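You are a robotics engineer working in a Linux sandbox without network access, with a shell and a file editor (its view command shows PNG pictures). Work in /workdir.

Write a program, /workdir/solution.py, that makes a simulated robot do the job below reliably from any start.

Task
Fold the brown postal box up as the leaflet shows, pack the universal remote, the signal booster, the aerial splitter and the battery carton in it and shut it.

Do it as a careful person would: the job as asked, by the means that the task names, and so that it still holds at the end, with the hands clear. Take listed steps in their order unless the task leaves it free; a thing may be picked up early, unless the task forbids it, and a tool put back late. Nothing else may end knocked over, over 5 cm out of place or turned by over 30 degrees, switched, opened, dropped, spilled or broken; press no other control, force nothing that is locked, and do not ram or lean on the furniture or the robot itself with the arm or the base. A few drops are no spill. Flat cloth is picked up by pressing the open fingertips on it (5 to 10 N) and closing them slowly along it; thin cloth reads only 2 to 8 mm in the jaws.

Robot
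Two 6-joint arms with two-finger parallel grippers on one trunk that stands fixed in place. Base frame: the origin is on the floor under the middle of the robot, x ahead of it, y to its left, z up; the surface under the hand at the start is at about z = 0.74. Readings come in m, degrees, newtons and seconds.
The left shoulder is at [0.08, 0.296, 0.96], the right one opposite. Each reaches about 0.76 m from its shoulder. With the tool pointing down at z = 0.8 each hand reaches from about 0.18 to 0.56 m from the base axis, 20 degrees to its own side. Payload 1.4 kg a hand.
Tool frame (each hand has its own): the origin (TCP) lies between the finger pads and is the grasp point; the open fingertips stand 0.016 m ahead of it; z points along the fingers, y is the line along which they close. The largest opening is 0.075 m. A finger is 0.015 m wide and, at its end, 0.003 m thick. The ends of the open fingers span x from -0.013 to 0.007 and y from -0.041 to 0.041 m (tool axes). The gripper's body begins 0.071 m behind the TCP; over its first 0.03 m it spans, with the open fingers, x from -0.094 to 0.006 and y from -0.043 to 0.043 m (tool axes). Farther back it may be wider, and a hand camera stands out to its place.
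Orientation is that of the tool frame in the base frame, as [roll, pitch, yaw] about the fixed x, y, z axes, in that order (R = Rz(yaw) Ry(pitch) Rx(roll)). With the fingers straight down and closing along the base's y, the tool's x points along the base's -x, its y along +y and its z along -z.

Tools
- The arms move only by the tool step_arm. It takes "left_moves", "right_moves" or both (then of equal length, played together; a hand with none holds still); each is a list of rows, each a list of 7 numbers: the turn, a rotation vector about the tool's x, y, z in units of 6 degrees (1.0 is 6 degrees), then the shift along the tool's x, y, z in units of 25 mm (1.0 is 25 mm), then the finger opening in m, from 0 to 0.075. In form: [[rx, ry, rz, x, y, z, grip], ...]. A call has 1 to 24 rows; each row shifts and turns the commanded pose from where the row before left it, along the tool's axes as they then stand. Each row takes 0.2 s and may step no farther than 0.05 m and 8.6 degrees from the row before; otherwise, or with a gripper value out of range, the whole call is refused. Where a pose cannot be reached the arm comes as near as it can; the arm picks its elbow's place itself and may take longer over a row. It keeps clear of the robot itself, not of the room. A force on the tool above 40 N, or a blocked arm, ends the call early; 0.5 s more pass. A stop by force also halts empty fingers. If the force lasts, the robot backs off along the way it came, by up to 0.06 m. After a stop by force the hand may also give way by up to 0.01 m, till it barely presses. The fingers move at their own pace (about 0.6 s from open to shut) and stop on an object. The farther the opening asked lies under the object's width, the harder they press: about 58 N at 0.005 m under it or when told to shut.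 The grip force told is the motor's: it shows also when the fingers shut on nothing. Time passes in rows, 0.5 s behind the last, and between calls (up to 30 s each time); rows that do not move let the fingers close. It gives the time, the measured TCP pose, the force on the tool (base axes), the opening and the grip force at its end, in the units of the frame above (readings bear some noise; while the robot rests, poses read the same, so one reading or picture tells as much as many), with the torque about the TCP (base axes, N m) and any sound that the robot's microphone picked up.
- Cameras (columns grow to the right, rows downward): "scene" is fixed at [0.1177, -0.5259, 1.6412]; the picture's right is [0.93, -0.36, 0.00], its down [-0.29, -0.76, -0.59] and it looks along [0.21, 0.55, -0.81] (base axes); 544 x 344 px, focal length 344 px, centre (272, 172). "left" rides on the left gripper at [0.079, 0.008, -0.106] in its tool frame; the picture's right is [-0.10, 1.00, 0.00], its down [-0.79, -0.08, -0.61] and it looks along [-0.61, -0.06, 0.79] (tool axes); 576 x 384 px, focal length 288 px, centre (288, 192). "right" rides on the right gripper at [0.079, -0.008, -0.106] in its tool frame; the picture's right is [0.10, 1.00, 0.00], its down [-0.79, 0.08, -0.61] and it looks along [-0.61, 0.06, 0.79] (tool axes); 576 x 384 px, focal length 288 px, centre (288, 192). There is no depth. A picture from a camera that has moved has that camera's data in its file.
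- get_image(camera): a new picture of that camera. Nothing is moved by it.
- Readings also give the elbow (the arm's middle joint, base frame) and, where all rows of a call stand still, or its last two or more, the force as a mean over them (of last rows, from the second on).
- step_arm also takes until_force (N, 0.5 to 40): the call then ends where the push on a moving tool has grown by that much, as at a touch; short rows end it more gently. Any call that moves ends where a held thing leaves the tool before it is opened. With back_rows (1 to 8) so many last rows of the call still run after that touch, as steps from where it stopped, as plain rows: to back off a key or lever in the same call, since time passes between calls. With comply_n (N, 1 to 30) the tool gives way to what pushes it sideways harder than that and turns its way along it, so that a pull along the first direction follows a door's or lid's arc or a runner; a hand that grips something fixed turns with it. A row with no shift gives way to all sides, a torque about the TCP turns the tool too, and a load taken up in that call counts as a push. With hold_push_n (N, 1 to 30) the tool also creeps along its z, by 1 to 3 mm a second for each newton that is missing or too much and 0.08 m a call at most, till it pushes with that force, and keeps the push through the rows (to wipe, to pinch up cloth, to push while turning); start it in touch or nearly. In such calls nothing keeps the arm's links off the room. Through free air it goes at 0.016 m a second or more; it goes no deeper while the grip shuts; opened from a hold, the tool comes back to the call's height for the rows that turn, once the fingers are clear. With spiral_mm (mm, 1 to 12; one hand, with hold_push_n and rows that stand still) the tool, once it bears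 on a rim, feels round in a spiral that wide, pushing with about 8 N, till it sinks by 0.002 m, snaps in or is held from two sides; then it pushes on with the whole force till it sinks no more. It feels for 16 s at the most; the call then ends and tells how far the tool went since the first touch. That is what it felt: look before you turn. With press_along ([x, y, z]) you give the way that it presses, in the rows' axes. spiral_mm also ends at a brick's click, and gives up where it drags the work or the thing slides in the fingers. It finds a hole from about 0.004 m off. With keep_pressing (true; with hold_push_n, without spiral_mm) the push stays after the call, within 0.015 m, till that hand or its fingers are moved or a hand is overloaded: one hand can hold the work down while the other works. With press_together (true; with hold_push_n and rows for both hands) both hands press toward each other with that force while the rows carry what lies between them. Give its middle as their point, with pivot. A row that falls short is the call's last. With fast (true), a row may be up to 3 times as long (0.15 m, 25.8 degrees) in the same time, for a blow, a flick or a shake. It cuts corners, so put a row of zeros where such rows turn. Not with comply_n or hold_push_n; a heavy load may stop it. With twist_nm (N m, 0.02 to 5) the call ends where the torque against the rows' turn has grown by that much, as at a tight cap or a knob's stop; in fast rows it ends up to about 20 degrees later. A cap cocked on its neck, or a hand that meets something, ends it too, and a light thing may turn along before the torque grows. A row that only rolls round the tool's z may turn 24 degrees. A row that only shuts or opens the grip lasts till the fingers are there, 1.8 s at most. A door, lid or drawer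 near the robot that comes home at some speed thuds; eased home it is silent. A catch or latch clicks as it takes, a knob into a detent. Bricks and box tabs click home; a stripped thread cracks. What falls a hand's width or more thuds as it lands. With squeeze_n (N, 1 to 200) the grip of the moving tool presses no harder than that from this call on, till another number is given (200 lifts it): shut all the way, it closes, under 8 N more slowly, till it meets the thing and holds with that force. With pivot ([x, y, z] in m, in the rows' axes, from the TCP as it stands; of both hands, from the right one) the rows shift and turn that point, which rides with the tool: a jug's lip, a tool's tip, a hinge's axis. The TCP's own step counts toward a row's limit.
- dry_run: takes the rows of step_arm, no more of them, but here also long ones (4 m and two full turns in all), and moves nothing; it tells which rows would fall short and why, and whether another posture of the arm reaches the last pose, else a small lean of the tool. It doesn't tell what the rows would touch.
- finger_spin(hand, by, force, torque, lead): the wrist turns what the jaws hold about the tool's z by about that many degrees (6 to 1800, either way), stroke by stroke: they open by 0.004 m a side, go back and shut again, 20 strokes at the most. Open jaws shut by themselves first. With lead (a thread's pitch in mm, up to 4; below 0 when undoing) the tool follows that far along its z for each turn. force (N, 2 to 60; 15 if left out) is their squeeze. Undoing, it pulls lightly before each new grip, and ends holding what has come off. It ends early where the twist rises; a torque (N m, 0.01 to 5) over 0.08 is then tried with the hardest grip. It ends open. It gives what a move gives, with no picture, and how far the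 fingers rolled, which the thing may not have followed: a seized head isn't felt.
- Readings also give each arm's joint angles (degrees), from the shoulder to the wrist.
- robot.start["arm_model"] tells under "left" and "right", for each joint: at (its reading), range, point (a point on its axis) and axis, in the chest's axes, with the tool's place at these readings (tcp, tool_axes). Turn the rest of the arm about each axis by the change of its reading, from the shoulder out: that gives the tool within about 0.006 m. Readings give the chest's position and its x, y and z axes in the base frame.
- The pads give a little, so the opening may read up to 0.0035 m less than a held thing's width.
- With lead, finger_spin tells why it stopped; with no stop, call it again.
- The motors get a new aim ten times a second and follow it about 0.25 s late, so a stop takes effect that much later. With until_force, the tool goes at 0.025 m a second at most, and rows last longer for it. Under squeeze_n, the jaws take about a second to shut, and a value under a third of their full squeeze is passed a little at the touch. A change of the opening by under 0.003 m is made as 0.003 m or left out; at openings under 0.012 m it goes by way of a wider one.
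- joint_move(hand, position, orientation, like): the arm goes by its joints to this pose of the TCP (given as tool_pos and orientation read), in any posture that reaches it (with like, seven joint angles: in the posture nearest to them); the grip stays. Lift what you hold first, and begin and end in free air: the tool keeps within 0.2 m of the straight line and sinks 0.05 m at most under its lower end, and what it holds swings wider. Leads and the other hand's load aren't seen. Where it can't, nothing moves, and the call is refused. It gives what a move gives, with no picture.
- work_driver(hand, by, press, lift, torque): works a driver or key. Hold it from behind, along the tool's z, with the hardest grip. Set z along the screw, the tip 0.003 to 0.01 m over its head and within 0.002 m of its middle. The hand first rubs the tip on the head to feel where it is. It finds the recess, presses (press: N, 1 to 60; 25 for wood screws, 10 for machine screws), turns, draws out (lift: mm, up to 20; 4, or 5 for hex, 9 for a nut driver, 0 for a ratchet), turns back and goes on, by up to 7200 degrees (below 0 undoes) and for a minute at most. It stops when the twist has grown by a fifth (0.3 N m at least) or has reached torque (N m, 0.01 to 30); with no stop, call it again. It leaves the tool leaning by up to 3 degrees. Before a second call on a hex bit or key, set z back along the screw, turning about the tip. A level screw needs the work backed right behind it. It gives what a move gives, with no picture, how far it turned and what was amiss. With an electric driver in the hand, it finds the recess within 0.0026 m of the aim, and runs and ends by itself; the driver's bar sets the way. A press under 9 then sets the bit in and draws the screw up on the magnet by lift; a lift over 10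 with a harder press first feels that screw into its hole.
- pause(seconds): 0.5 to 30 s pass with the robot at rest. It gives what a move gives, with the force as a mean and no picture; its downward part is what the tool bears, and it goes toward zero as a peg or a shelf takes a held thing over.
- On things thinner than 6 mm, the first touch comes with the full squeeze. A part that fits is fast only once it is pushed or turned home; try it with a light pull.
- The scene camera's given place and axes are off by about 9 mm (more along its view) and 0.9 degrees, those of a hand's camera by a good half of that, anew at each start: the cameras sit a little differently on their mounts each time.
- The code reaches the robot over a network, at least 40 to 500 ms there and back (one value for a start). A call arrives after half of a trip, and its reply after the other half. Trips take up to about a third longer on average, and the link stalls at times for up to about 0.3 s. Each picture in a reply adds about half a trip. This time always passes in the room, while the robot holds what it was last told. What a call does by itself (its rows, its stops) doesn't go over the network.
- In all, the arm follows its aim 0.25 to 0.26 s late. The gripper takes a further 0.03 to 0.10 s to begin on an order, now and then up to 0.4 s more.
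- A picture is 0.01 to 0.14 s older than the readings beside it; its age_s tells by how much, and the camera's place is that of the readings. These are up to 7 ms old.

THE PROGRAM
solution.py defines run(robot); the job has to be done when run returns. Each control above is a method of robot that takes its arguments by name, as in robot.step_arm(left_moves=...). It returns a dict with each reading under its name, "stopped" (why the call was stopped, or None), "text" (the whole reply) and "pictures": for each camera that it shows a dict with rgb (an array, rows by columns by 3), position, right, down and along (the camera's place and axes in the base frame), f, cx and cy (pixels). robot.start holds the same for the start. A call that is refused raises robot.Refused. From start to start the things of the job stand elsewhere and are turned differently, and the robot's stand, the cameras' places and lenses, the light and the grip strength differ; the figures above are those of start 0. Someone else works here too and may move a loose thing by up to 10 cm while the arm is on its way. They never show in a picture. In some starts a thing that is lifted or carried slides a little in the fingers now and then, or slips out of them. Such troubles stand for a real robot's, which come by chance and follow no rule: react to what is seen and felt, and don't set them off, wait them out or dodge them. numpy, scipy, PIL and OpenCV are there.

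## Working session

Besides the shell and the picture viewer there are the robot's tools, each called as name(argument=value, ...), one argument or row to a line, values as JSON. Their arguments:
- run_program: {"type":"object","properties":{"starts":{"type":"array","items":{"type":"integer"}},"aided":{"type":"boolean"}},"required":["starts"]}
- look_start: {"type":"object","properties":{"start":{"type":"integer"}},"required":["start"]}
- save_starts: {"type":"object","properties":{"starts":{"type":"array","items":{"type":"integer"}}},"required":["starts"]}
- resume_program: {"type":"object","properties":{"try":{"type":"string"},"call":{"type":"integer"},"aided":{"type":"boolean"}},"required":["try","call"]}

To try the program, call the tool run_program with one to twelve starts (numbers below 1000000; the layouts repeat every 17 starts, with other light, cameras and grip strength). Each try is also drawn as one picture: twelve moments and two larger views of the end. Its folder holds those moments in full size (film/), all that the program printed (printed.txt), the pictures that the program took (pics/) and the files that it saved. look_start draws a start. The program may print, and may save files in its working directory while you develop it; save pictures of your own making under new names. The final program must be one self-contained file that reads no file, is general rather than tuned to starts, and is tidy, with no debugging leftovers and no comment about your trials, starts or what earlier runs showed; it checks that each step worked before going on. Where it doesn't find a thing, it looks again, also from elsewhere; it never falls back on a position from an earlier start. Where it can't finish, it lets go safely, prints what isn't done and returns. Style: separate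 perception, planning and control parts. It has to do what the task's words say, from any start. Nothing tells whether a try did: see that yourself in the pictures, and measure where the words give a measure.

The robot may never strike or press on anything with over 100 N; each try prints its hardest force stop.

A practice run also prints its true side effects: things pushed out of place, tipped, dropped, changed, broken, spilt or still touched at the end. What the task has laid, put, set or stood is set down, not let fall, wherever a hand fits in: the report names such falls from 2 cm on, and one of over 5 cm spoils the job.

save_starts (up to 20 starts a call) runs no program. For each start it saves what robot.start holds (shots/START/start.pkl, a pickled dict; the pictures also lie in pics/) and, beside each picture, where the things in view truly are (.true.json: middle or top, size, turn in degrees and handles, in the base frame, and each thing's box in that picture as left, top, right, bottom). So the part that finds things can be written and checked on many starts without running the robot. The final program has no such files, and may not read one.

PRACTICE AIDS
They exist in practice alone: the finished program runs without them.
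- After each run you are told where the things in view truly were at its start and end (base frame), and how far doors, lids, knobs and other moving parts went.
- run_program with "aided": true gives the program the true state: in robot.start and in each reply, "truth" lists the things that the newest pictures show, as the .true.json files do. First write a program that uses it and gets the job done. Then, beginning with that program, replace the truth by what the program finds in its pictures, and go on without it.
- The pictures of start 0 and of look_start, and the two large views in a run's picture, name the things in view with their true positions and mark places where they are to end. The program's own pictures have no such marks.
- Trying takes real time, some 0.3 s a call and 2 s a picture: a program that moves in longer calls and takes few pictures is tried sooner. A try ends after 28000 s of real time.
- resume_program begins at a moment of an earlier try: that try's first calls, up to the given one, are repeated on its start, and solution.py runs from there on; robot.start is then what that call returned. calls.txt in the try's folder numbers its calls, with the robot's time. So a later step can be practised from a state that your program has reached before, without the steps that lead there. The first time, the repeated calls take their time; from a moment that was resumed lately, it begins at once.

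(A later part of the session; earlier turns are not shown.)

```bash
cd /workdir && cat src/handling.py src/surveying.py
```

```text
from surveying import *

# ======================================================================================================================
# Steps: moving and packing the things
# ======================================================================================================================

CARRY = 0.068
TRIES = 8


def nearest_arm(w, place):
    return w.arms['left' if place[1, 3] > 0 else 'right']


def sight(w, arm, name):
    """A sighting of a thing from where the hand is, turned the way round in which it was last known, or None."""
    seen = find_thing(w.shoot(arm), name, arm.hidden, TABLE + CARD * MM * on_card(w, w.places[name]))
    if seen is not None and seen.place[:, 0] @ w.places[name][:, 0] < 0:
        seen.place = seen.place @ pose(vec(), rot(EZ, 180))
    return seen


def locate(w, name):
    """Looks at a thing from close by, searching for it if it is not where it was."""
    for height, turn in ((0.13, 0), (0.17, 25), (0.13, -25), (0.2, 0)):
        if name not in w.places:
            search(w, [name])
        arm = nearest_arm(w, w.places[name])
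        stand_by(w, w.other(arm))
        w.rise(arm)
        reach(w, arm, Aim(viewpoint(arm, w.places[name], height, turn), OPEN), rest=3)
        seen = sight(w, arm, name)
        if seen is None:
            del w.places[name]
            continue
        w.places[name] = seen.place
        if seen.overlap > (0.8 if seen.quality > 10 else 0.6) and seen.share > 0.6:
            return
    if name not in w.places:
        raise Trouble(f'cannot see the {name} from close by')


def let_go(w, arm, opening):
    """Opens the jaws under the gentle squeeze, and only then lifts that limit."""
    w.carrying, held = None, arm.opening
    for wider in (0.005, 0.009, 0.014):
        w.play({arm: [(arm.commanded, max(opening, held + wider))] * 4})
        if arm.opening > min(held + 0.002, OPEN - 0.002):
            break
    w.play({arm: [(arm.commanded, arm.grip)]}, squeeze_n=200)


def take_hold(w, name, grasp, place, height):
    """Lowers the hand around the thing from that height and shuts it. Returns whether the thing is held."""
    arm, thing = grasp.arm, THINGS[name]
    w.move({arm: [Aim(grasp.at(place, height), grasp.opening), Aim(grasp.at(place))]}, step=0.01, rest=2)
    w.move({arm: Aim(grasp.at(place), 0)}, rest=3, squeeze_n=thing.squeeze)
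    if not -0.006 < arm.opening - thing.size[1] < 0.004:
        let_go(w, arm, grasp.opening)
        return False
    w.carrying, w.grasp, w.places[name] = name, grasp, place
    return True


def pick_up(w, name, grasp):
    """Returns whether the thing was where it had been seen and is now held."""
    arm, place = grasp.arm, w.places[name]
    stand_by(w, w.other(arm))
    reach(w, arm, Aim(grasp.at(place, 0.09), OPEN))
    w.move({arm: Aim(grasp.at(place, 0.045))}, rest=3)
    seen = sight(w, arm, name)
    if seen is None:
        return False
    if gap(seen.place, place)[0] > 0.015 or gap(seen.place, place)[1] > 12:
        w.places[name] = seen.place
        return False
    if seen.share > 0.7 and seen.overlap > 0.85:
        place = seen.place
    if not take_hold(w, name, grasp, place, 0.03):
        return False
    w.move({arm: Aim(grasp.at(place, 0.015))}, step=0.01)
    grasp.askew = 0
    return True


def holds(w):
    return w.grasp.arm.opening > THINGS[w.carrying].size[1] - 0.007


def carry(w, arm, goal, height):
    """Carries the held thing at a height to above a tool pose, straight in and out where that is far off."""
    start = arm.pose()
    way = [start, drawn_in(arm, start), drawn_in(arm, goal), goal] if gap(start, goal)[0] > 0.15 else [start, goal]
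    w.move({arm: [Aim(shifted(T, vec(z=goal[2, 3] + height - T[2, 3]))) for T in way]}, step=0.035, rest=2)
    if not holds(w):
        raise Trouble(f'the {w.carrying} slipped out of the fingers')


def set_down(w, goal):
    """Carries the held thing to a place on the table and leaves it there."""
    name, grasp, arm = w.carrying, w.grasp, w.grasp.arm
    carry(w, arm, grasp.at(goal), 0.035 if w.folds == FLAT else CARRY)
    w.move({arm: Aim(grasp.at(goal, -0.001))}, step=0.01, rest=2)
    let_go(w, arm, THINGS[name].size[1] + 0.016)
    w.places[name] = goal
    w.move({arm: Aim(grasp.at(goal, CARRY))})


def fetch(w, name):
    """Draws a thing that no grasp fits to a better place with a shut finger."""
    arm = nearest_arm(w, w.places[name])
    plan = plan_fetch(w, arm, name)
    if plan is None:
        raise Trouble(f'the {name} is out of reach')
    T, shift, push = plan
    way, length = unit(shift), np.linalg.norm(shift) + 0.025
    reach(w, arm, Aim(shifted(T, vec(z=0.06)), 0))
    w.move({arm: [Aim(T), Aim(T, force=-push * EZ)]}, step=0.008, rest=2)
    drag = push * (0.4 * way - EZ)
    w.move({arm: [Aim(shifted(T, d * way), force=drag) for d in np.linspace(0.01, length, 12)]}, rest=1)
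    w.move({arm: [Aim(shifted(T, vec(z=z) + (length - back) * way))
                  for back, z in ((0, 0), (0.005, 0.02), (0.005, 0.1))]})
    w.places[name] = shifted(w.places[name], shift)


def set_aside(w, name, zone):
    """Moves a thing to a free place outside the zone, from which it can be packed."""
    for _ in range(TRIES):
        locate(w, name)
        grasp = plan_grasp(w, name)
        if grasp is None:
            fetch(w, name)
            continue
        goal = parking_place(w, name, grasp, zone)
        if goal is None:
            raise Trouble(f'there is no room to put the {name} aside')
        if pick_up(w, name, grasp):
            set_down(w, goal)
            return
    raise Trouble(f'cannot take hold of the {name}')


def put_in_box(w, name, grasp):
    arm, thing = grasp.arm, THINGS[name]

    def at(aside, height, grip=None):
        return Aim(grasp.at(slot(w, name, grasp.turn, aside), height), grip)

    def lay_down(*way):
        w.move({arm: [*way, at(-thing.nudge / 2, 0.002), at(0, -0.001)]}, step=0.01, rest=2)
        let_go(w, arm, thing.size[1] + 0.005)
        w.places[name] = slot(w, name, grasp.turn)
        w.move({arm: [at(0, 0.03), at(0, 0.06)]}, step=0.012)
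        w.move({arm: at(0, 0.1, OPEN)}, rest=2)
        seen = sight(w, arm, name)
        if seen is None or not in_box(w, name, seen.place):
            raise Trouble(f'the {name} is not seen to lie in the box')
        w.places[name] = seen.place

    carry(w, arm, at(thing.nudge, 0).T, CARRY)
    w.look(arm)
    lay_down(at(thing.nudge, CARRY), at(thing.nudge, 0.004))
    grasp.opening = thing.size[1] + 0.01
    if under_wing(w, name) and take_hold(w, name, grasp, w.places[name], CARRY):
        lay_down(at(-thing.nudge, 0.002))
    w.packed.append(name)


def pack(w, name):
    for _ in range(TRIES):
        locate(w, name)
        grasp = plan_grasp(w, name, packing_tilts(w, name))
        leaves_room = len(w.packed) == len(THINGS) - 1 or gap(w.places[name], slot(w, name, 0))[0] < 0.012
        if in_box(w, name, w.places[name]) and (grasp is None or leaves_room):
            w.packed.append(name)
            return
        if grasp is None and plan_grasp(w, name) is None:
            fetch(w, name)
        elif grasp is None:
            set_aside(w, name, work_zone(w.box))
        elif pick_up(w, name, grasp):
            put_in_box(w, name, grasp)
            return
    raise Trouble(f'cannot take hold of the {name}')
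from planning import *

# ======================================================================================================================
# Steps: looking the table over
# ======================================================================================================================

# Views are given for the left hand, as x, y, z, facing, tilt and lean; the close ones from the middle of the blank.
WIDE_VIEWS = ((0.27, 0.36, 1.0, 30, -7, 0), (0.28, 0.27, 1.0, -50, -7, 0))
FAR_VIEWS = ((0.30, 0.31, 0.93, 5, 20, 0),)
SPARE_VIEWS = ((0.30, 0.30, 0.92, -30, 22, 0), (0.26, 0.42, 0.92, 60, 5, 0), (0.38, 0.36, 0.98, 10, 5, 0))
CLOSE_VIEWS = ((-0.06, 0.10, 0.12, -75, 10, 0), (-0.08, 0.13, 0.10, 0, 0, -35), (-0.08, 0.03, 0.20, -15, 0, 0),
               (-0.11, 0.0, 0.08, 0, -8, 0), (-0.04, -0.03, 0.10, -10, 15, -30), (-0.04, -0.03, 0.09, 55, 15, 0),
               (-0.07, 0.05, 0.10, 0, 5, 20))
STAND_BY = (0.29, 0.35, 0.94, 0, 0, 0)


def view(arm, x, y, z, facing, tilt, lean):
    s = SIDE[arm.name]
    return gaze(x, s * y, z, s * facing, tilt, s * lean)


def reach(w, arm, aim, rest=0):
    """Travels to an aim, going straight in and out where the hand is far from the shoulder."""
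    way = [drawn_in(arm, T) for T in (arm.pose(), aim.T) if gap(T, drawn_in(arm, T))[0] > 0.02]
    if gap(arm.pose(), aim.T)[0] < 0.15:
        way = []
    w.travel({arm: [Aim(shifted(T, vec(z=max(0, TABLE + 0.11 - T[2, 3]))), aim.grip) for T in way] + [aim]}, rest)


def stand_by(w, *arms):
    """Takes the hands up and to their own sides."""
    for arm in arms:
        if gap(arm.pose(), view(arm, *STAND_BY))[0] > 0.02:
            w.rise(arm)
            reach(w, arm, Aim(view(arm, *STAND_BY)))


def look_around(w, views):
    shots = []
    for row in views:
        w.travel({arm: Aim(view(arm, *row), OPEN) for arm in w.arms.values()}, rest=3)
        shots += [w.shoot(arm) for arm in w.arms.values()]
    return shots


def balance(w, shots):
    for arm in w.arms.values():
        arm.gains = white_balance([shot for shot in shots if shot.name == arm.name])
    for shot in shots:
        w.located(shot)


def note_things(w, shots, names):
    """Notes where these things are seen best. Returns those that are not seen."""
    missing = []
    for name in names:
        sightings = [find_thing(shot, name, w.arms[shot.name].hidden) for shot in shots]
        best = max(filter(None, sightings), key=lambda sighting: sighting.quality, default=None)
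        if best:
            w.places[name] = best.place
        else:
            w.places.pop(name, None)
            missing.append(name)
    return missing


def search(w, names, shots=()):
    """Finds the things in the pictures at hand, or in new ones from more and more places."""
    for views in (WIDE_VIEWS + FAR_VIEWS, SPARE_VIEWS):
        names = note_things(w, shots, names)
        if not names:
            return
        stand_by(w, *w.arms.values())
        shots = look_around(w, views)
    names = note_things(w, shots, names)
    if names:
        raise Trouble('cannot find the ' + ' and the '.join(names))


def survey(w):
    """Finds the blank, calibrates both arms on it and finds everything else."""
    arms = list(w.arms.values())
    shots = look_around(w, FAR_VIEWS + WIDE_VIEWS)
    balance(w, shots)
    scene = Shot('scene', w.robot.get_image(camera='scene')['pictures']['scene'])
    scene.gains = white_balance([scene])
    box, score = find_box(shots + [scene], [FLAT], range(0, 360, 4))
    if score < 0.6:
        raise Trouble('cannot find the flat box')
    reversed_box, _ = find_box(shots + [scene], [FLAT], heading(-box[:, 1]) + np.arange(-20, 21, 4))
    x, y, _ = apply(box, vec(y=0.07))
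    for arm in arms:
        stand_by(w, *arms)
        for dx, dy, dz, *angles in CLOSE_VIEWS:
            ahead, aside = np.clip(x + dx, 0.28, 0.345), np.clip(y * SIDE[arm.name] + dy, -0.03, 0.3)
            T = view(arm, ahead, aside, TABLE + dz, *angles)
            if joint_margin(arm.name, T) > 3:
                w.travel({arm: Aim(T)}, rest=3)
                shots.append(w.shoot(arm))
    stand_by(w, *arms)

    for arm in arms:
        arm.offsets, arm.mount = np.zeros(6), arm.given_mount
    balance(w, shots)
    results = [calibrate(shots, guess) for guess in (box, reversed_box)]      # from afar its two ends look alike
    w.box, calibrations, agreeing = max(results, key=lambda result: result[2])
    if agreeing < 6:
        raise Trouble('the pictures of the flat box do not agree')
    for arm in arms:
        arm.offsets, arm.mount = calibrations[arm.name]
        arm.hidden = find_gripper([shot for shot in shots if shot.name == arm.name])
    w.front_hand, w.lid_hand = sorted(arms, key=lambda arm: SIDE[arm.name] * w.box[1, 1])
    shots = [w.located(shot) for shot in shots]
    w.edge, w.table = find_table(shots)
    if w.edge is None:
        raise Trouble("cannot find the table's edge")
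    w.leaflet = find_leaflet(shots, w.edge)
    search(w, THINGS, shots)
    w.far_place, w.near_place = work_places(w)


def look_over(w, arm, y, guesses, slide=(0.006, 1.5)):
    """Looks at the box from well above a place on its middle line."""
    x, y, _ = apply(w.box, vec(y=y) * MM)
    T = view(arm, np.clip(x - 0.1, 0.28, 0.38), max(y * SIDE[arm.name], 0), TABLE + 0.22, -10, 0, 0)
    w.travel({arm: Aim(T, OPEN)}, rest=3)
    w.look(arm, guesses, slide, leeway=0.4)
    stand_by(w, arm)


def find_box_again(w, guesses=({},)):
    """Finds the box and its folds when they are not known for sure; the guesses tell how the folds may stand."""
    def look_closely():
        for arm, y, slide in ((w.lid_hand, 100, (0.02, 4.0)), (w.front_hand, -20, (0.006, 1.5))):
            w.doubts.update(dict.fromkeys(guesses[0], 8))
            look_over(w, arm, y, guesses, slide)

    stand_by(w, *w.arms.values())
    known, folds = w.box, dict(w.folds)
    try:
        look_closely()
    except Trouble:
        stand_by(w, *w.arms.values())
        shots, headings = look_around(w, WIDE_VIEWS), heading(known[:, 1]) + np.arange(-48, 49, 3)
        w.box, w.folds = find_box(shots, [{**folds, **guess} for guess in guesses], headings)[0], folds
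        look_closely()
```

```bash
cd /workdir && cat src/control.py src/models.py
```

```text
from perception import *

# ======================================================================================================================
# Control
# ======================================================================================================================


class Trouble(Exception):
    """A step has not worked out."""


class Aim:
    """A wanted tool pose in the base frame, with the opening and the force that a point of the tool is to exert."""

    def __init__(self, T, grip=None, force=(0, 0, 0), point=TIP):
        self.T, self.grip, self.force, self.point = T, grip, np.array(force, float), point


class Arm:
    """One arm's readings, its calibration, and the pose that it was last told."""

    def __init__(self, name, start):
        self.name = name
        self.update(start)
        self.commanded, self.grip, self.adrift = self.read, OPEN, False
        self.given_mount = self.mount = inv(self.read) @ Shot(name, start['pictures'][name]).camera
        self.offsets, self.gains, self.hidden = np.zeros(6), np.ones(3), None
        self.shift, self.twist = vec(), np.eye(3)

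    def update(self, reading):
        own = {key[len(self.name) + 1:]: value for key, value in reading.items() if key.startswith(self.name)}
        self.read = pose(own['tool_pos'], Rotation.from_euler('xyz', own['orientation'], degrees=True).as_matrix())
        self.joints = inverse(self.name, self.read)
        if self.joints is None:
            self.joints = np.delete(own['joint angles'], 2)
        self.opening, self.force = own['opening'], np.array(own.get('mean force', own['wrist_force']))

    def modelled(self, joints):
        return forward(self.name, joints + self.offsets + sag(self.name, joints))

    def pose(self):
        """Where the tool truly is: by the calibration, and by what the last look has added to it."""
        T = self.modelled(self.joints)
        return pose(T[:3, 3] + self.shift, self.twist @ T[:3, :3])

    def command(self, aim):
        """The pose to command so that the soft joints put the tool at the aim and exert its force there."""
        T = pose(aim.T[:3, 3] - self.shift, self.twist.T @ aim.T[:3, :3])
        q = inverse(self.name, T)
        if q is None:
            raise Trouble(f'the {self.name} arm cannot reach {T[:3, 3].round(2)}')
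        torque = jacobian(self.name, q).T @ np.r_[aim.force, np.cross(T[:3, :3] @ aim.point, aim.force)]
        q = q - self.offsets - sag(self.name, q) + np.degrees(torque / JOINT_STIFFNESS)
        return forward(self.name, np.clip(q, JOINT_LIMITS[:, 0] + 1.5, JOINT_LIMITS[:, 1] - 1.5))

    def within_reach(self, T):
        """The pose, moved toward the shoulder if the arm would have to stretch out for it."""
        out = unit((T[:3, 3] - shoulder(self.name)) * [1, 1, 0])
        for nearer in (shifted(T, -back * out) for back in np.arange(0, 0.15, 0.01)):
            q = inverse(self.name, nearer)
            if q is not None and q[2] > JOINT_LIMITS[2, 0] + 12:
                return nearer
        return T

    def track(self, aims, step, by_joints):
        """The rows' poses and openings that lead through the aims."""
        rows, last, grip = [], self.commanded, self.grip
        for aim in aims if isinstance(aims, list) else [aims]:
            T, before, grip = self.command(aim), grip, grip if aim.grip is None else aim.grip
            a, b = inverse(self.name, last), inverse(self.name, T)
            if b is None:
                raise Trouble(f'the {self.name} arm cannot reach {T[:3, 3].round(2)}')
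            for count in range(1, 200):
                shares = np.arange(count + 1) / count
                way = [forward(self.name, a + t * (b - a)) if by_joints and a is not None else blend(last, T, t)
                       for t in shares]
                if all(distance <= step and angle <= 8 for distance, angle in map(gap, way, way[1:])):
                    break
            rows += [(P, before + t * (grip - before) if grip else 0) for P, t in zip(way[1:], shares[1:])]
            last = T
        return rows

    def row(self, T, grip):
        """The step_arm row toward a pose."""
        distance, angle = gap(self.commanded, T)
        T = blend(self.commanded, T, 1 / max(1, distance / 0.049, angle / 8.5))
        D = inv(self.commanded) @ T
        self.commanded, self.grip = T, float(np.clip(grip, 0, OPEN))
        return [*(log_rot(D[:3, :3]) / 6).tolist(), *(D[:3, 3] / 0.025).tolist(), self.grip]


class Rig:
    """The robot: moves both arms and takes pictures."""

    def __init__(self, robot):
        self.robot = robot
        self.arms = {name: Arm(name, robot.start) for name in SIDE}
        self.clicks, self.carrying, self.grasp = 0, None, None

    def other(self, arm):
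        return self.arms['left' if arm.name == 'right' else 'right']

    def note(self, reading):
        self.clicks += reading['text'].count('click')
        for arm in self.arms.values():
            arm.update(reading)
        return reading

    def play(self, tracks, **options):
        """Plays {arm: [(pose, opening), ...]}, a row for each."""
        count = max(len(track) for track in tracks.values())
        tracks = {arm: track + track[-1:] * (count - len(track)) for arm, track in tracks.items()}
        done = 0
        while done < count:
            rows = {arm.name + '_moves': [arm.row(*row) for row in track[done:done + 24]]
                    for arm, track in tracks.items()}
            reading = self.note(self.robot.step_arm(**rows, **options))
            short = re.search(r'(left|right) hand out of reach.*?row (\d+).*?short by ([\d.]+) m and ([\d.]+)',
                              reading['text'])
            if reading['stopped']:
                for arm in self.arms.values():      # a stop leaves both arms where they are, so both are led on again
                    tracks.setdefault(arm, [(arm.commanded, arm.grip)] * count)
                    arm.commanded, arm.adrift = arm.read, True
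                if 'held thing' not in reading['stopped']:
                    raise Trouble(reading['stopped'])
                if self.carrying:
                    raise Trouble(f'the {self.carrying} slipped out of the fingers')
                row = re.search(r'row (\d+)', reading['stopped'])
                done = min(done + max(1, int(row.group(1)) - 1 if row else 1), count - 1)
            elif short:
                done += int(short.group(2))
                for arm, track in tracks.items():
                    arm.commanded, arm.adrift = track[done - 1][0], True
                if float(short.group(3)) > 0.006 or float(short.group(4)) > 3:
                    self.arms[short.group(1)].commanded = self.arms[short.group(1)].read
                    raise Trouble(f'the {short.group(1)} arm cannot take a pose')
            else:
                done += 24

    def anchor(self, arm):
        """After a stop the rows go on from a pose that is only roughly known; a move by the joints sets it anew."""
        T = arm.commanded
        angles = Rotation.from_matrix(T[:3, :3]).as_euler('xyz', degrees=True)
        try:
            self.note(self.robot.joint_move(hand=arm.name, position=T[:3, 3].tolist(), orientation=angles.tolist(),
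                                            like=np.insert(arm.joints, 2, 0).tolist()))
            arm.adrift = False
        except self.robot.Refused:
            pass

    def move(self, plans, step=0.03, rest=0, by_joints=False, **options):
        """Leads each arm through its aims, at most `step` a row, and stays for `rest` rows."""
        tracks = {arm: arm.track(aims, step, by_joints) for arm, aims in plans.items()}
        self.play({arm: rows + rows[-1:] * rest for arm, rows in tracks.items()}, **options)

    def travel(self, plans, rest=0):
        """A longer move through free air."""
        for arm in plans:
            arm.shift, arm.twist = vec(), np.eye(3)
        self.move(plans, step=0.045, rest=rest, by_joints=True)
        for arm in plans:
            if arm.adrift:
                self.anchor(arm)

    def rise(self, *arms, height=0.11):
        poses = {arm: arm.pose() for arm in arms}
        self.move({arm: Aim(arm.within_reach(shifted(T, vec(z=max(0, TABLE + height - T[2, 3])))))
                   for arm, T in poses.items()})

    def withdraw(self):
        """Loosens the jaws and draws each hand back along its fingers; a shut one holds the work down till last."""
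        self.play({arm: [(arm.commanded, arm.opening + 0.012 * (arm.opening > 0.001))] * 3
                   for arm in self.arms.values()})
        for arm in sorted(self.arms.values(), key=lambda arm: -arm.opening):
            T = arm.pose()
            if T[2, 3] < TABLE + 0.19:
                back = arm.within_reach(T @ pose(vec(z=-0.06), np.eye(3)))
                self.move({arm: [Aim(T), Aim(back)]}, step=0.012, squeeze_n=200)

    def shoot(self, arm):
        shot = Shot(arm.name, self.robot.get_image(camera=arm.name)['pictures'][arm.name], arm.given_mount)
        if shot.joints is None:
            shot.joints = arm.joints
        arm.joints = shot.joints
        return self.located(shot)

    def located(self, shot):
        """The shot with its camera's pose and colours by the calibration."""
        arm = self.arms[shot.name]
        shot.camera, shot.gains = arm.modelled(shot.joints) @ arm.mount, arm.gains
        if arm.hidden is not None:
            shot.hidden = arm.hidden if arm.opening > OPEN - 0.004 else filled_in(arm.hidden)
        return shot


class Workplace(Rig):
    """The robot with what it knows of the table, the box and the things."""

    def __init__(self, robot):
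        super().__init__(robot)
        self.box = self.front_hand = self.lid_hand = self.far_place = self.near_place = None
        self.edge = self.table = self.leaflet = None
        self.folds, self.doubts = dict(FLAT), dict(FLAT)
        self.places, self.packed = {}, []

    def expect(self, angles, doubt):
        self.folds.update(angles)
        self.doubts.update(dict.fromkeys(angles, doubt))

    def aim(self, place, R, point=TIP, grip=None, force=(0, 0, 0)):
        """Puts a point of the tool at a place of the box frame (mm), with the tool's axes R in that frame."""
        handed = np.array([1, np.linalg.det(self.box).round(), 1])
        return Aim(self.box @ pose(np.asarray(place) * MM - R @ point, R * handed), grip, self.box[:3, :3] @ force,
                   point * handed)

    def look(self, arm, guesses=({},), slide=(0.003, 1.0), leeway=0.6):
        """Brings the box's place, its folds and the arm's pose up to date by a picture from that hand."""
        shot, reaches = self.shoot(arm), (36, 28, 20, 10, 5, 3) if slide[0] > 0.005 else (20, 10, 5, 3)
        fit = max((OutlineFit(shot, shot.camera, self.box, {**self.folds, **guess}, self.doubts, slide, (0.0015, 0.4),
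                              reaches) for guess in guesses), key=lambda fit: fit.merit)
        self.fit = fit
        if fit.against > max(15, leeway * fit.support):
            raise Trouble('the box is not where, or not as, it was last seen')
        if fit.support >= 12:
            seen, modelled = fit.camera @ inv(arm.mount), shot.camera @ inv(arm.mount)
            arm.shift, arm.twist = seen[:3, 3] - modelled[:3, 3], seen[:3, :3] @ modelled[:3, :3].T
            self.box, self.folds, shot.camera = fit.box, fit.folds, fit.camera
            self.doubts = {name: doubt and max(doubt, 1.5) for name, doubt in fit.doubts.items()}
        return shot
from geometry import *

# ======================================================================================================================
# Models of the arms, the box and the things to pack
# ======================================================================================================================

TABLE = 0.74
SIDE = {'left': 1.0, 'right': -1.0}
UPPER_ARM, FOREARM, FOREARM_BEND, WRIST, HAND, HAND_OFFSET = 0.264, 0.2523, 13.76, 0.074, 0.167, 0.044
JOINT_LIMITS = np.array([[-148, 173], [-88, 118], [FOREARM_BEND + 15, 175], [-88, 88], [2, 178], [-118, 118]])
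JOINT_STIFFNESS = np.array([300, 300, 300, 15, 15, 6.0])    # N m per radian
JOINT_GIVE = np.array([0, 1.2, 2.0, 5.0, 7.0, 8.0])         # degrees per m of the hand's lever
HAND_MASS_CENTRE = vec(-0.025, 0, -0.11)
OPEN = 0.075
TIP = vec(z=0.016)                                          # the end of the shut fingers in the tool frame


def shoulder(hand):
    return vec(0.06, 0.3 * SIDE[hand], 0.96)


def forward(hand, q):
    """The tool's pose for six joint angles."""
    s = SIDE[hand]
    base = rot(EZ, -s * q[0])
    wrist = base @ rot(EY, q[1] + q[2] + q[3])
    R = wrist @ rot(EX, -s * (q[4] - 90)) @ rot(EZ, -s * q[5])
    arm = 0.02 * EX + UPPER_ARM * rot(EY, q[1])[:, 2] + FOREARM * rot(EY, q[1] + q[2] - FOREARM_BEND)[:, 2]
    return pose(shoulder(hand) + base @ arm + WRIST * wrist[:, 2] + HAND * R[:, 2] + HAND_OFFSET * R[:, 0], R)


def inverse(hand, T):
    """The elbow-up joint angles for a tool pose, or None where it is too far."""
    s, R = SIDE[hand], T[:3, :3]
    knuckle = T[:3, 3] - HAND * R[:, 2] - HAND_OFFSET * R[:, 0] - shoulder(hand)
    local = rot(EZ, -heading(knuckle)) @ R
    sideways = -np.degrees(np.arcsin(np.clip(local[1, 2], -1, 1)))
    pitch = np.degrees(np.arctan2(local[0, 2], local[2, 2])) % 360
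    roll = heading(((rot(EY, pitch) @ rot(EX, sideways)).T @ local)[:, 0])
    up, out = knuckle[2] - WRIST * cos_sin(pitch)[0], np.hypot(*knuckle[:2]) - 0.02 - WRIST * cos_sin(pitch)[1]
    cosine = (out ** 2 + up ** 2 - UPPER_ARM ** 2 - FOREARM ** 2) / (2 * UPPER_ARM * FOREARM)
    if abs(cosine) > 1:
        return None
    bend = np.degrees(np.arccos(cosine))
    lean = heading((up, out)) - heading((UPPER_ARM + FOREARM * cosine, FOREARM * cos_sin(bend)[1]))
    elbow = bend + FOREARM_BEND
    return np.array([-s * heading(knuckle), lean, elbow, pitch - lean - elbow, 90 - s * sideways, -s * roll])


def joint_margin(hand, T):
    """How many degrees the joints stay from their limits at this pose."""
    q = inverse(hand, T)
    return -99.0 if q is None else min((q - JOINT_LIMITS[:, 0]).min(), (JOINT_LIMITS[:, 1] - q).min())


def jacobian(hand, q):
    T = forward(hand, q)
    moved = [forward(hand, q + 1e-3 * e) for e in np.eye(6)]
    return np.array([np.r_[U[:3, 3] - T[:3, 3], np.radians(log_rot(U[:3, :3] @ T[:3, :3].T))]
                     for U in moved]).T / np.radians(1e-3)


def sag(hand, q):
    """By how many degrees the hand's weight bends each joint beyond its reading."""
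    return JOINT_GIVE * (jacobian(hand, q).T @ np.r_[-EZ, np.cross(forward(hand, q)[:3, :3] @ HAND_MASS_CENTRE, -EZ)])


# The box frame has its origin under the middle of the floor, y toward the lid and x toward the robot, so it is
# left-handed where the lid lies to the robot's left. Places in it are given in mm. Panels marked + are the near ones.
CARD = 3.0


def blank_panels():
    """name: (parent, a point of its crease, the crease's axis, outline) on the flat blank, in m."""
    def both(half):
        return half + [(-x, y) for x, y in reversed(half)]

    panels = {
        'floor': (None, (0, 0), EX, both([(103, -81.7), (103, 81.6)])),
        'front': ('floor', (0, -81.7), -EX, both([(103, -130.7), (103, -81.7)])),
        'rim': ('front', (0, -130.7), -EX, both([(99, -137.5), (99, -130.7)])),
        'inner': ('rim', (0, -137.5), -EX,
                  both([(39, -185.3), (41, -188.3), (71, -188.3), (73, -185.3), (96.1, -185.3), (98.9, -137.5)])),
        'back': ('floor', (0, 81.6), EX, both([(103, 81.6), (103, 130.6)])),
        'lid': ('back', (0, 130.6), EX, both([(96.8, 130.6), (96.8, 283.5)])),
        'flap': ('lid', (0, 283.5), EX, both([(92.7, 283.5), (80.8, 325)])),
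    }
    for s, tag in ((1, '+'), (-1, '-')):
        for name, parent, (x, y), axis, outline in (
                ('side', 'floor', (101.5, 0), -s * EY, [(101.5, -78.3), (150.8, -78.3), (150.8, 78.3), (101.5, 78.3)]),
                ('front ear', 'side' + tag, (0, -78.3), -EX,
                 [(104, -139), (138.6, -139), (148.8, -118.7), (148.8, -78.3), (104, -78.3)]),
                ('back ear', 'side' + tag, (0, 78.3), EX,
                 [(104, 78.3), (149, 78.3), (149, 114.6), (138.9, 134.8), (104, 134.7)]),
                ('wing', 'lid', (96.8, 0), -s * EY,
                 [(96.8, 136), (112.6, 142.6), (125.5, 157.7), (138.4, 181.7), (138.4, 261.5), (96.8, 278.2)])):
            panels[name + tag] = (parent, (s * x, y), axis, [(s * u, v) for u, v in outline][::s])
    return {name: (parent, vec(*crease, CARD / 2) * MM, axis, np.array(outline) * MM)
            for name, (parent, crease, axis, outline) in panels.items()}


PANELS = blank_panels()
FLAT = dict.fromkeys(PANELS, 0.0)


def named(panel, s):
    return panel + ('+' if s > 0 else '-')


def panel_poses(folds):
    """Where each panel's flat coordinates lie in the box frame, for the given fold angles."""
    poses = {}
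    for name, (parent, crease, axis, _) in PANELS.items():
        R = rot(axis, folds[name])
        poses[name] = poses[parent] @ pose(crease - R @ crease, R) if parent else np.eye(4)
    return poses


def box_frame(x, y, lid_heading):
    """The box frame for the middle of the floor and the direction in which the lid lies."""
    toward_lid = rot(EZ, lid_heading)[:, 0]
    across = np.cross(toward_lid, EZ)
    return pose([x, y, TABLE], np.c_[across if across[0] < 0 else -across, toward_lid, EZ])


def block(x, y, low, high):
    return np.array([(i * x / 2, j * y / 2, z) for i in (-1, 1) for j in (-1, 1) for z in (low, high)]) * MM


def lying(x, y, yaw, level=TABLE):
    return pose([x, y, level], rot(EZ, yaw))


class Thing:
    """A thing to pack. The jaws close along its y; `seen` is the part with its colour, `slot` its place in the box."""

    def __init__(self, size, seen, squeeze, slot, nudge):
        self.size, self.seen, self.squeeze, self.slot, self.nudge = vec(*size) * MM, block(*seen), squeeze, slot, nudge


THINGS = {
    'universal remote': Thing((140, 41, 19), (135, 40, 0, 18), 25, (0, -31), 0),
    'battery carton': Thing((31, 54, 16), (31, 54, 0, 16), 8, (18.5, 29), 0),
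    'signal booster': Thing((92, 46, 22), (74, 46, 0, 22), 25, (-43, 29), -6),
    'aerial splitter': Thing((46, 48, 17), (20, 40, 16.5, 17), 25, (61, 25), 6),
}
```

```bash
cd /workdir && cat src/planning.py src/geometry.py
```

```text
from control import *

# ======================================================================================================================
# Planning
# ======================================================================================================================

# ---- How the fingers meet the card -----------------------------------------------------------------------------------

def tool(x, toward=None, tilt=0.0):
    """Fingers down with the tool's x along x, then tilted so that they point that much toward a level direction."""
    R = np.c_[x, np.cross(-EZ, x), -EZ]
    return R if toward is None else rot(np.cross(-EZ, unit(toward)), tilt) @ R


def gaze(x, y, z, facing=0.0, tilt=0.0, lean=0.0):
    """A tool pose whose camera looks toward a heading."""
    ahead = rot(EZ, facing)[:, 0]
    return pose([x, y, z], rot(ahead, lean) @ tool(-ahead, ahead, tilt))


def pad(R, facing, opening=OPEN):
    """The end of the finger whose pad faces that way, in the tool frame."""
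    return vec(0, -np.sign(R[:, 1] @ facing) * opening / 2, TIP[2])


def finger_surface():
    """Points on the pad and the back of the finger on the +y side, with the jaws shut."""
    points = []
    for up in np.arange(0, 62, 2.0):
        thickness = np.interp(up, [0, 16, 36, 61], [3, 5, 11, 25])
        for x in np.linspace(-6 - up, 6.5, 7 + int(up / 2)):
            points += [(x, 0, 16 - up), (x, np.interp(x, [-6 - up, -6], [3, thickness]), 16 - up)]
    return np.array(points) * MM


FINGER = finger_surface()


def against(name, folds, spot, R, point):
    """Where a finger's end is when it touches a panel's outer face near a spot, and that face's inward normal."""
    T = panel_poses(folds)[name]
    finger = np.vstack([FINGER * [1, side, 1] - TIP for side in ([np.sign(point[1])] if point[1] else [1, -1])])
    surface = finger @ (T[:3, :3].T @ R).T + vec(*spot) * MM
    depth = surface[within(PANELS[name][3], surface[:, :2]), 2].max()
    return apply(T, vec(*spot) * MM - depth * EZ) / MM, T[:3, 2]


# ---- Room on the table -----------------------------------------------------------------------------------------------

class Solid:
    """A box-shaped region, given by its frame and its lowest and highest corner in that frame."""

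    def __init__(self, frame, low, high):
        self.frame, self.low, self.high = frame, np.array(low, float), np.array(high, float)

    def points(self, spacing=0.012):
        axes = [np.linspace(a, b, 2 + int((b - a) / spacing)) for a, b in zip(self.low, self.high)]
        grid = np.stack(np.meshgrid(*axes), -1).reshape(-1, 3)
        return apply(self.frame, grid[((grid == self.low) | (grid == self.high)).any(1)])

    def distance(self, points):
        local = apply(inv(self.frame), points)
        return np.linalg.norm(np.maximum(0, np.maximum(self.low - local, local - self.high)), axis=-1).min()


def clearance(solids, points):
    return min((solid.distance(points) for solid in solids), default=1.0)


def thing_solid(name, place):
    size = THINGS[name].size
    return Solid(place, size * [-0.5, -0.5, 0], size * [0.5, 0.5, 1])


def card_solids(box, folds):
    return [Solid(box @ T, [*PANELS[name][3].min(0), 0], [*PANELS[name][3].max(0), CARD * MM])
            for name, T in panel_poses(folds).items()]


def leaflet_solids(foot):
    """The leaflet, which leans back from its foot, and the room behind it."""
    if foot is None:
        return []
    along = vec(*(foot[1] - foot[0]))
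    frame = pose([*foot[0], TABLE], rot(EZ, heading(along) - 90) @ rot(EY, 30))
    return [Solid(frame, (0, -0.015, 0), (0.25, np.linalg.norm(along) + 0.015, 0.34))]


def work_zone(box):
    """Where the card lies and the hands come low while the box is folded."""
    return [Solid(box, vec(-x, low) * MM, vec(x, high, 30) * MM)
            for x, low, high in ((155, -140, 280), (100, -190, 326), (30, -235, 345))]


def swept_zone(frames):
    """Where the card passes as it slides through these frames, and the work zone at the last one."""
    way = [blend(a, b, t) for a, b in zip(frames, frames[1:]) for t in np.linspace(0, 1, 7)[1:]]
    return [solid for frame in way for solid in card_solids(frame, FLAT)] + work_zone(frames[-1])


HAND_BODY = np.vstack([Solid(np.eye(4), vec(*low) * MM, vec(*high) * MM).points(0.02) for low, high in (
    ((-94, -60, -101), (6, 60, -71)), ((-80, -35, -200), (-9, 35, -101)), ((0, -25, -145), (98, 25, -100)))])
TRUNK = [Solid(np.eye(4), (-0.1, -0.47, 0.78), (0.168, 0.47, 0.862)),
         Solid(np.eye(4), (-0.1, -0.37, 0.86), (0.13, 0.37, 1.05))]


def hand_points(T, opening):
    finger = FINGER[::9] + vec(y=opening / 2)
    return apply(T, np.vstack([HAND_BODY, finger, finger * [1, -1, 1]]))


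def obstacles(w, but=None):
    things = [thing_solid(name, place) for name, place in w.places.items() if name != but]
    return things + card_solids(w.box, w.folds) + leaflet_solids(w.leaflet) + TRUNK


def in_the_way(w, zone):
    """The things that the zone comes near to, and nearer than the card is now."""
    points = {name: thing_solid(name, place).points() for name, place in w.places.items() if name not in w.packed}
    card = card_solids(w.box, w.folds)
    return [name for name, own in points.items() if clearance(zone, own) < np.clip(clearance(card, own), 0.004, 0.016)]


def work_places(w):
    """Two places for the box: one where the far side is within reach, and one for all the rest."""
    s = -np.sign(w.box[1, 1])

    def cost(frame, overhang, best):
        corners = np.vstack([solid.points(0.04) for solid in work_zone(frame)])
        return (200 * max(0, w.edge + overhang - frame[0, 3]) + 20 * np.linalg.norm(frame[:2, 3] * [1, s] - best)
                + 400 * max(0, 0.015 - clearance(leaflet_solids(w.leaflet), corners))
                + len(in_the_way(w, work_zone(frame))))

    far = [box_frame(x, s * y, -90 * s) for y in (0.05, 0.07, 0.09, 0.11) for x in np.arange(0.32, 0.332 + y / 2, 0.01)]
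    near = [box_frame(x, s * y, -90 * s) for y in (0, 0.015, 0.03, 0.045) for x in np.arange(0.385, 0.42, 0.01)]
    return (min(far, key=lambda frame: cost(frame, 0.05, (0.34, 0.06))),
            min(near, key=lambda frame: cost(frame, 0.1, (0.395, 0.025))))


# ---- Grasps ----------------------------------------------------------------------------------------------------------

TILTS = (15, 10, 20, 5, 25, 0, 30, 35, -10, -20, -28)


class Grasp:
    """A way to take a thing: the arm, which way round, how far askew and tilted, and how wide the jaws stand."""

    def __init__(self, arm, turn, askew, tilt, opening):
        self.arm, self.turn, self.askew, self.tilt, self.opening = arm, turn, askew, tilt, opening

    def at(self, place, back=0.0):
        x = place[:3, :3] @ rot(EZ, self.turn + self.askew)[:, 0]
        R = tool(x, -x, self.tilt)
        return pose(place[:3, 3] + vec(z=0.004 + back) - R @ TIP, R)


def slot(w, name, turn, aside=0.0):
    """The thing's place in the box, turned so that the tool's x points toward the robot there."""
    x, y = THINGS[name].slot
    return pose(apply(w.box, vec(x + aside, y, CARD) * MM), rot(EZ, heading(w.box[:, 0]) - turn))


def on_card(w, place):
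    return clearance(card_solids(w.box, w.folds), place[:3, 3]) < 0.004


def in_box(w, name, place):
    """Whether the thing lies between the walls."""
    corners = apply(inv(w.box) @ place, THINGS[name].seen)[:, :2] / MM
    return bool(((corners > (-100, -75)) & (corners < (100, 83))).all())


def under_wing(w, name):
    """Whether a packed thing reaches to where a wing of the lid comes down."""
    return abs(apply(inv(w.box), w.places[name][:3, 3])[0]) + THINGS[name].size[0] / 2 > 94.5 * MM


def packing_tilts(w, name):
    """The tilts at which the hand fits between the walls and stays clear of the robot."""
    place = slot(w, name, 0, THINGS[name].nudge)
    return [tilt for tilt in TILTS
            if 5 <= tilt <= 25 and clearance(TRUNK, hand_points(Grasp(None, 0, 0, tilt, 0).at(place), 0)) > 0.006]


def plan_grasp(w, name, tilts=TILTS):
    """The least awkward grasp that is within reach and clear of all else, or None."""
    solids, best = obstacles(w, name), (np.inf, None)
    place, width = w.places[name], THINGS[name].size[1]
    room = 0.001 if on_card(w, place) else 0.006
    options = product(w.arms.values(), (0, 180), (0, -10, 10, -20, 20), tilts, (OPEN, width + 0.014))
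    for arm, turn, askew, tilt, opening in options:
        cost = abs(askew) + abs(tilt - 15) / 3 + 10 * (opening < OPEN) + 30 * abs(place[1, 3] - shoulder(arm.name)[1])
        if cost >= best[0] or askew and opening < OPEN:
            continue
        grasp = Grasp(arm, turn, askew, tilt, opening)
        margin = min(joint_margin(arm.name, grasp.at(place, back)) for back in (0, 0.07))
        if margin > 6 and all(clearance(solids, hand_points(grasp.at(place, up), opening)) > room for up in (0, 0.02)):
            best = min(best, (cost + max(0, 20 - margin), grasp), key=lambda option: option[0])
    return best[1]


def parking_place(w, name, grasp, zone):
    """The nearest free place on the table from which the same hand can pack the thing, or None."""
    s, here = SIDE[grasp.arm.name], w.places[name][:2, 3]
    others = [thing_solid(other, place) for other, place in w.places.items() if other != name]
    spots = product(np.arange(0.31, 0.55, 0.02), s * np.arange(0.24, 0.63, 0.02))
    for x, y in sorted(spots, key=lambda spot: np.linalg.norm(spot - here)):
        place = lying(x, y, 180 - grasp.turn)
        points = thing_solid(name, place).points(0.02)
        poses = [Grasp(None, grasp.turn, 0, tilt, 0).at(place) for tilt in (15, grasp.tilt)]
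        cells = np.round((points[:, :2] - MAP_ORIGIN) / CELL).astype(int)
        if (w.table[cells[:, 0], cells[:, 1]].all() and clearance(zone, points) > 0.032
                and clearance(others + leaflet_solids(w.leaflet), points) > 0.045
                and all(joint_margin(grasp.arm.name, T) > 12 for T in poses)
                and all(clearance(TRUNK, hand_points(T, 0)) > 0.006 for T in poses)):
            return place
    return None


def drawn_in(arm, T, radius=0.40):
    """The pose, moved toward the shoulder if it is farther out than where the hand can sweep clear of the leaflet."""
    out = (T[:3, 3] - shoulder(arm.name)) * [1, 1, 0]
    return shifted(T, -unit(out) * max(0, np.linalg.norm(out) - radius))


def viewpoint(arm, place, height, turn):
    """A pose from which the hand's camera has a good view of a place; close to the trunk it looks sideways."""
    out = (place[:3, 3] - shoulder(arm.name)) * [1, 1, 0]
    distance = np.linalg.norm(out)
    facing = np.copysign(max(abs(heading(out)), np.interp(place[0, 3], [0.23, 0.29], [70, 0])), out[1])
    x, y, _ = place[:3, 3] - rot(EZ, facing)[:, 0] * max(0.03, distance - 0.48)
    T = gaze(max(x, 0.28), y, TABLE + height, facing, np.interp(distance, [0.2, 0.5, 0.75], [0, 12, 38]))
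    return T @ pose(vec(), rot(EZ, turn))


def helpful_shifts(w, arm, name):
    """The ways in which a thing can slide to where it is easier to reach and has more room, the best first."""
    place, home = w.places[name], shoulder(arm.name) * [1, 1, 0]
    raised = [solid for solid in obstacles(w, name) if solid.points(1)[:, 2].max() > place[2, 3] + 0.002]
    points, spot = thing_solid(name, place).points(), place[:3, 3] * [1, 1, 0]

    def cost(shift):
        x, y, _ = spot + shift
        excess = (np.linalg.norm(spot + shift - home) - 0.48, 0.3 - x, abs(y) - 0.55,
                  0.04 - clearance(raised, points + shift))
        return np.maximum(excess, 0) @ [1, 1, 1, 3] + 0.1 * np.linalg.norm(shift)

    def free(shift):
        return all(clearance(raised, points + share * shift) > least for share in (0.3, 0.5, 0.75, 1))

    least = np.clip(clearance(raised, points) - 0.001, 0, 0.008)
    shifts = [rot(EZ, angle) @ unit(home - spot) * length
              for angle in range(0, 360, 30) for length in (0.035, 0.07, 0.11)]
    return sorted((shift for shift in shifts if cost(shift) < cost(vec()) and free(shift)), key=cost)


def plan_fetch(w, arm, name):
    """A shut finger's pose behind or on a thing, the shift that it gives it and its downward push; or None."""
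    place, size, solids = w.places[name], THINGS[name].size, obstacles(w, name)
    out = unit((place[:3, 3] - shoulder(arm.name)) * [1, 1, 0])
    across = SIDE[arm.name] * np.cross(EZ, out)
    for shift in helpful_shifts(w, arm, name)[:8]:
        way = unit(shift)
        rear = (size[:2] / 2 / np.maximum(np.abs(way @ place[:3, :2]), 1e-6)).min()
        for beyond in np.arange(0.022, -rear - 0.012, -0.005):
            height, push = (np.interp(beyond, [0.004, 0.022], ends) for ends in ([size[2], 0.006], [7, 2]))
            for tilt, x in product((20, 25, 10, 30, 0, 35, 40, 45, 50, 55, -15, -25), (across, -across, -out)):
                R = tool(x, out, tilt)
                T = pose(place[:3, 3] - way * (rear + beyond) + vec(z=height) - R @ TIP, R)
                end = shifted(T, shift + 0.025 * way)
                if (all(joint_margin(arm.name, P) > 2 for P in (T, shifted(T, vec(z=0.055)), end))
                        and all(clearance(solids, hand_points(P, 0)) > 0.0055 for P in (T, blend(T, end, 0.5), end))):
                    return T, shift, push
    return None
import re
from functools import cached_property, partial
from itertools import product

import cv2
import numpy as np
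from scipy import ndimage
from scipy.spatial.transform import Rotation

# ======================================================================================================================
# Geometry
# ======================================================================================================================

MM = 0.001
EX, EY, EZ = np.eye(3)


def vec(x=0.0, y=0.0, z=0.0):
    return np.array([x, y, z], float)


def unit(v):
    return np.asarray(v, float) / np.linalg.norm(v)


def cos_sin(degrees):
    return np.cos(np.radians(degrees)), np.sin(np.radians(degrees))


def wrap(degrees, period=360):
    return (degrees + period / 2) % period - period / 2


def heading(v):
    return np.degrees(np.arctan2(v[1], v[0]))


def exp_rot(degrees):
    return cv2.Rodrigues(np.radians(np.asarray(degrees, float)))[0]


def log_rot(R):
    return Rotation.from_matrix(R).as_rotvec(degrees=True)


def rot(axis, degrees):
    return exp_rot(np.asarray(axis, float) * degrees)


def pose(p, R):
    T = np.eye(4)
    T[:3, :3], T[:3, 3] = R, p
    return T


def inv(T):
    return pose(-T[:3, :3].T @ T[:3, 3], T[:3, :3].T)


def apply(T, points):
    return np.asarray(points, float) @ T[:3, :3].T + T[:3, 3]


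def shifted(T, by):
    return pose(T[:3, 3] + by, T[:3, :3])


def blend(A, B, t):
    return pose(A[:3, 3] + t * (B[:3, 3] - A[:3, 3]), A[:3, :3] @ exp_rot(t * log_rot(A[:3, :3].T @ B[:3, :3])))


def gap(A, B):
    """The distance and the angle between two poses."""
    cosine = (np.trace(A[:3, :3].T @ B[:3, :3]) - 1) / 2
    return np.linalg.norm(A[:3, 3] - B[:3, 3]), np.degrees(np.arccos(np.clip(cosine, -1, 1)))


def within(outline, points):
    """Which of the points lie in the polygon."""
    a, b = outline, np.roll(outline, -1, 0)
    x, y = points[..., 0, None], points[..., 1, None]
    crosses = (a[:, 1] > y) != (b[:, 1] > y)
    at = a[:, 0] + (y - a[:, 1]) * (b[:, 0] - a[:, 0]) / np.where(a[:, 1] == b[:, 1], 1, b[:, 1] - a[:, 1])
    return (crosses & (x < at)).sum(-1) % 2 == 1


def least_squares(residuals, x, count, scale, rounds=3):
    """Gauss-Newton; outliers among the first `count` residuals lose their weight. Returns x and its covariance."""
    for _ in range(rounds):
        r = residuals(x)
        J = np.stack([(residuals(x + 1e-3 * e) - r) / 1e-3 for e in np.eye(len(x))], 1)
        weight = np.ones(len(r))
        weight[:count] = 1 / (1 + (r[:count] / scale) ** 2)
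        H = J.T @ (J * weight[:, None])
        x = x - np.linalg.solve(H, J.T @ (weight * r))
    return x, np.linalg.inv(H)
```

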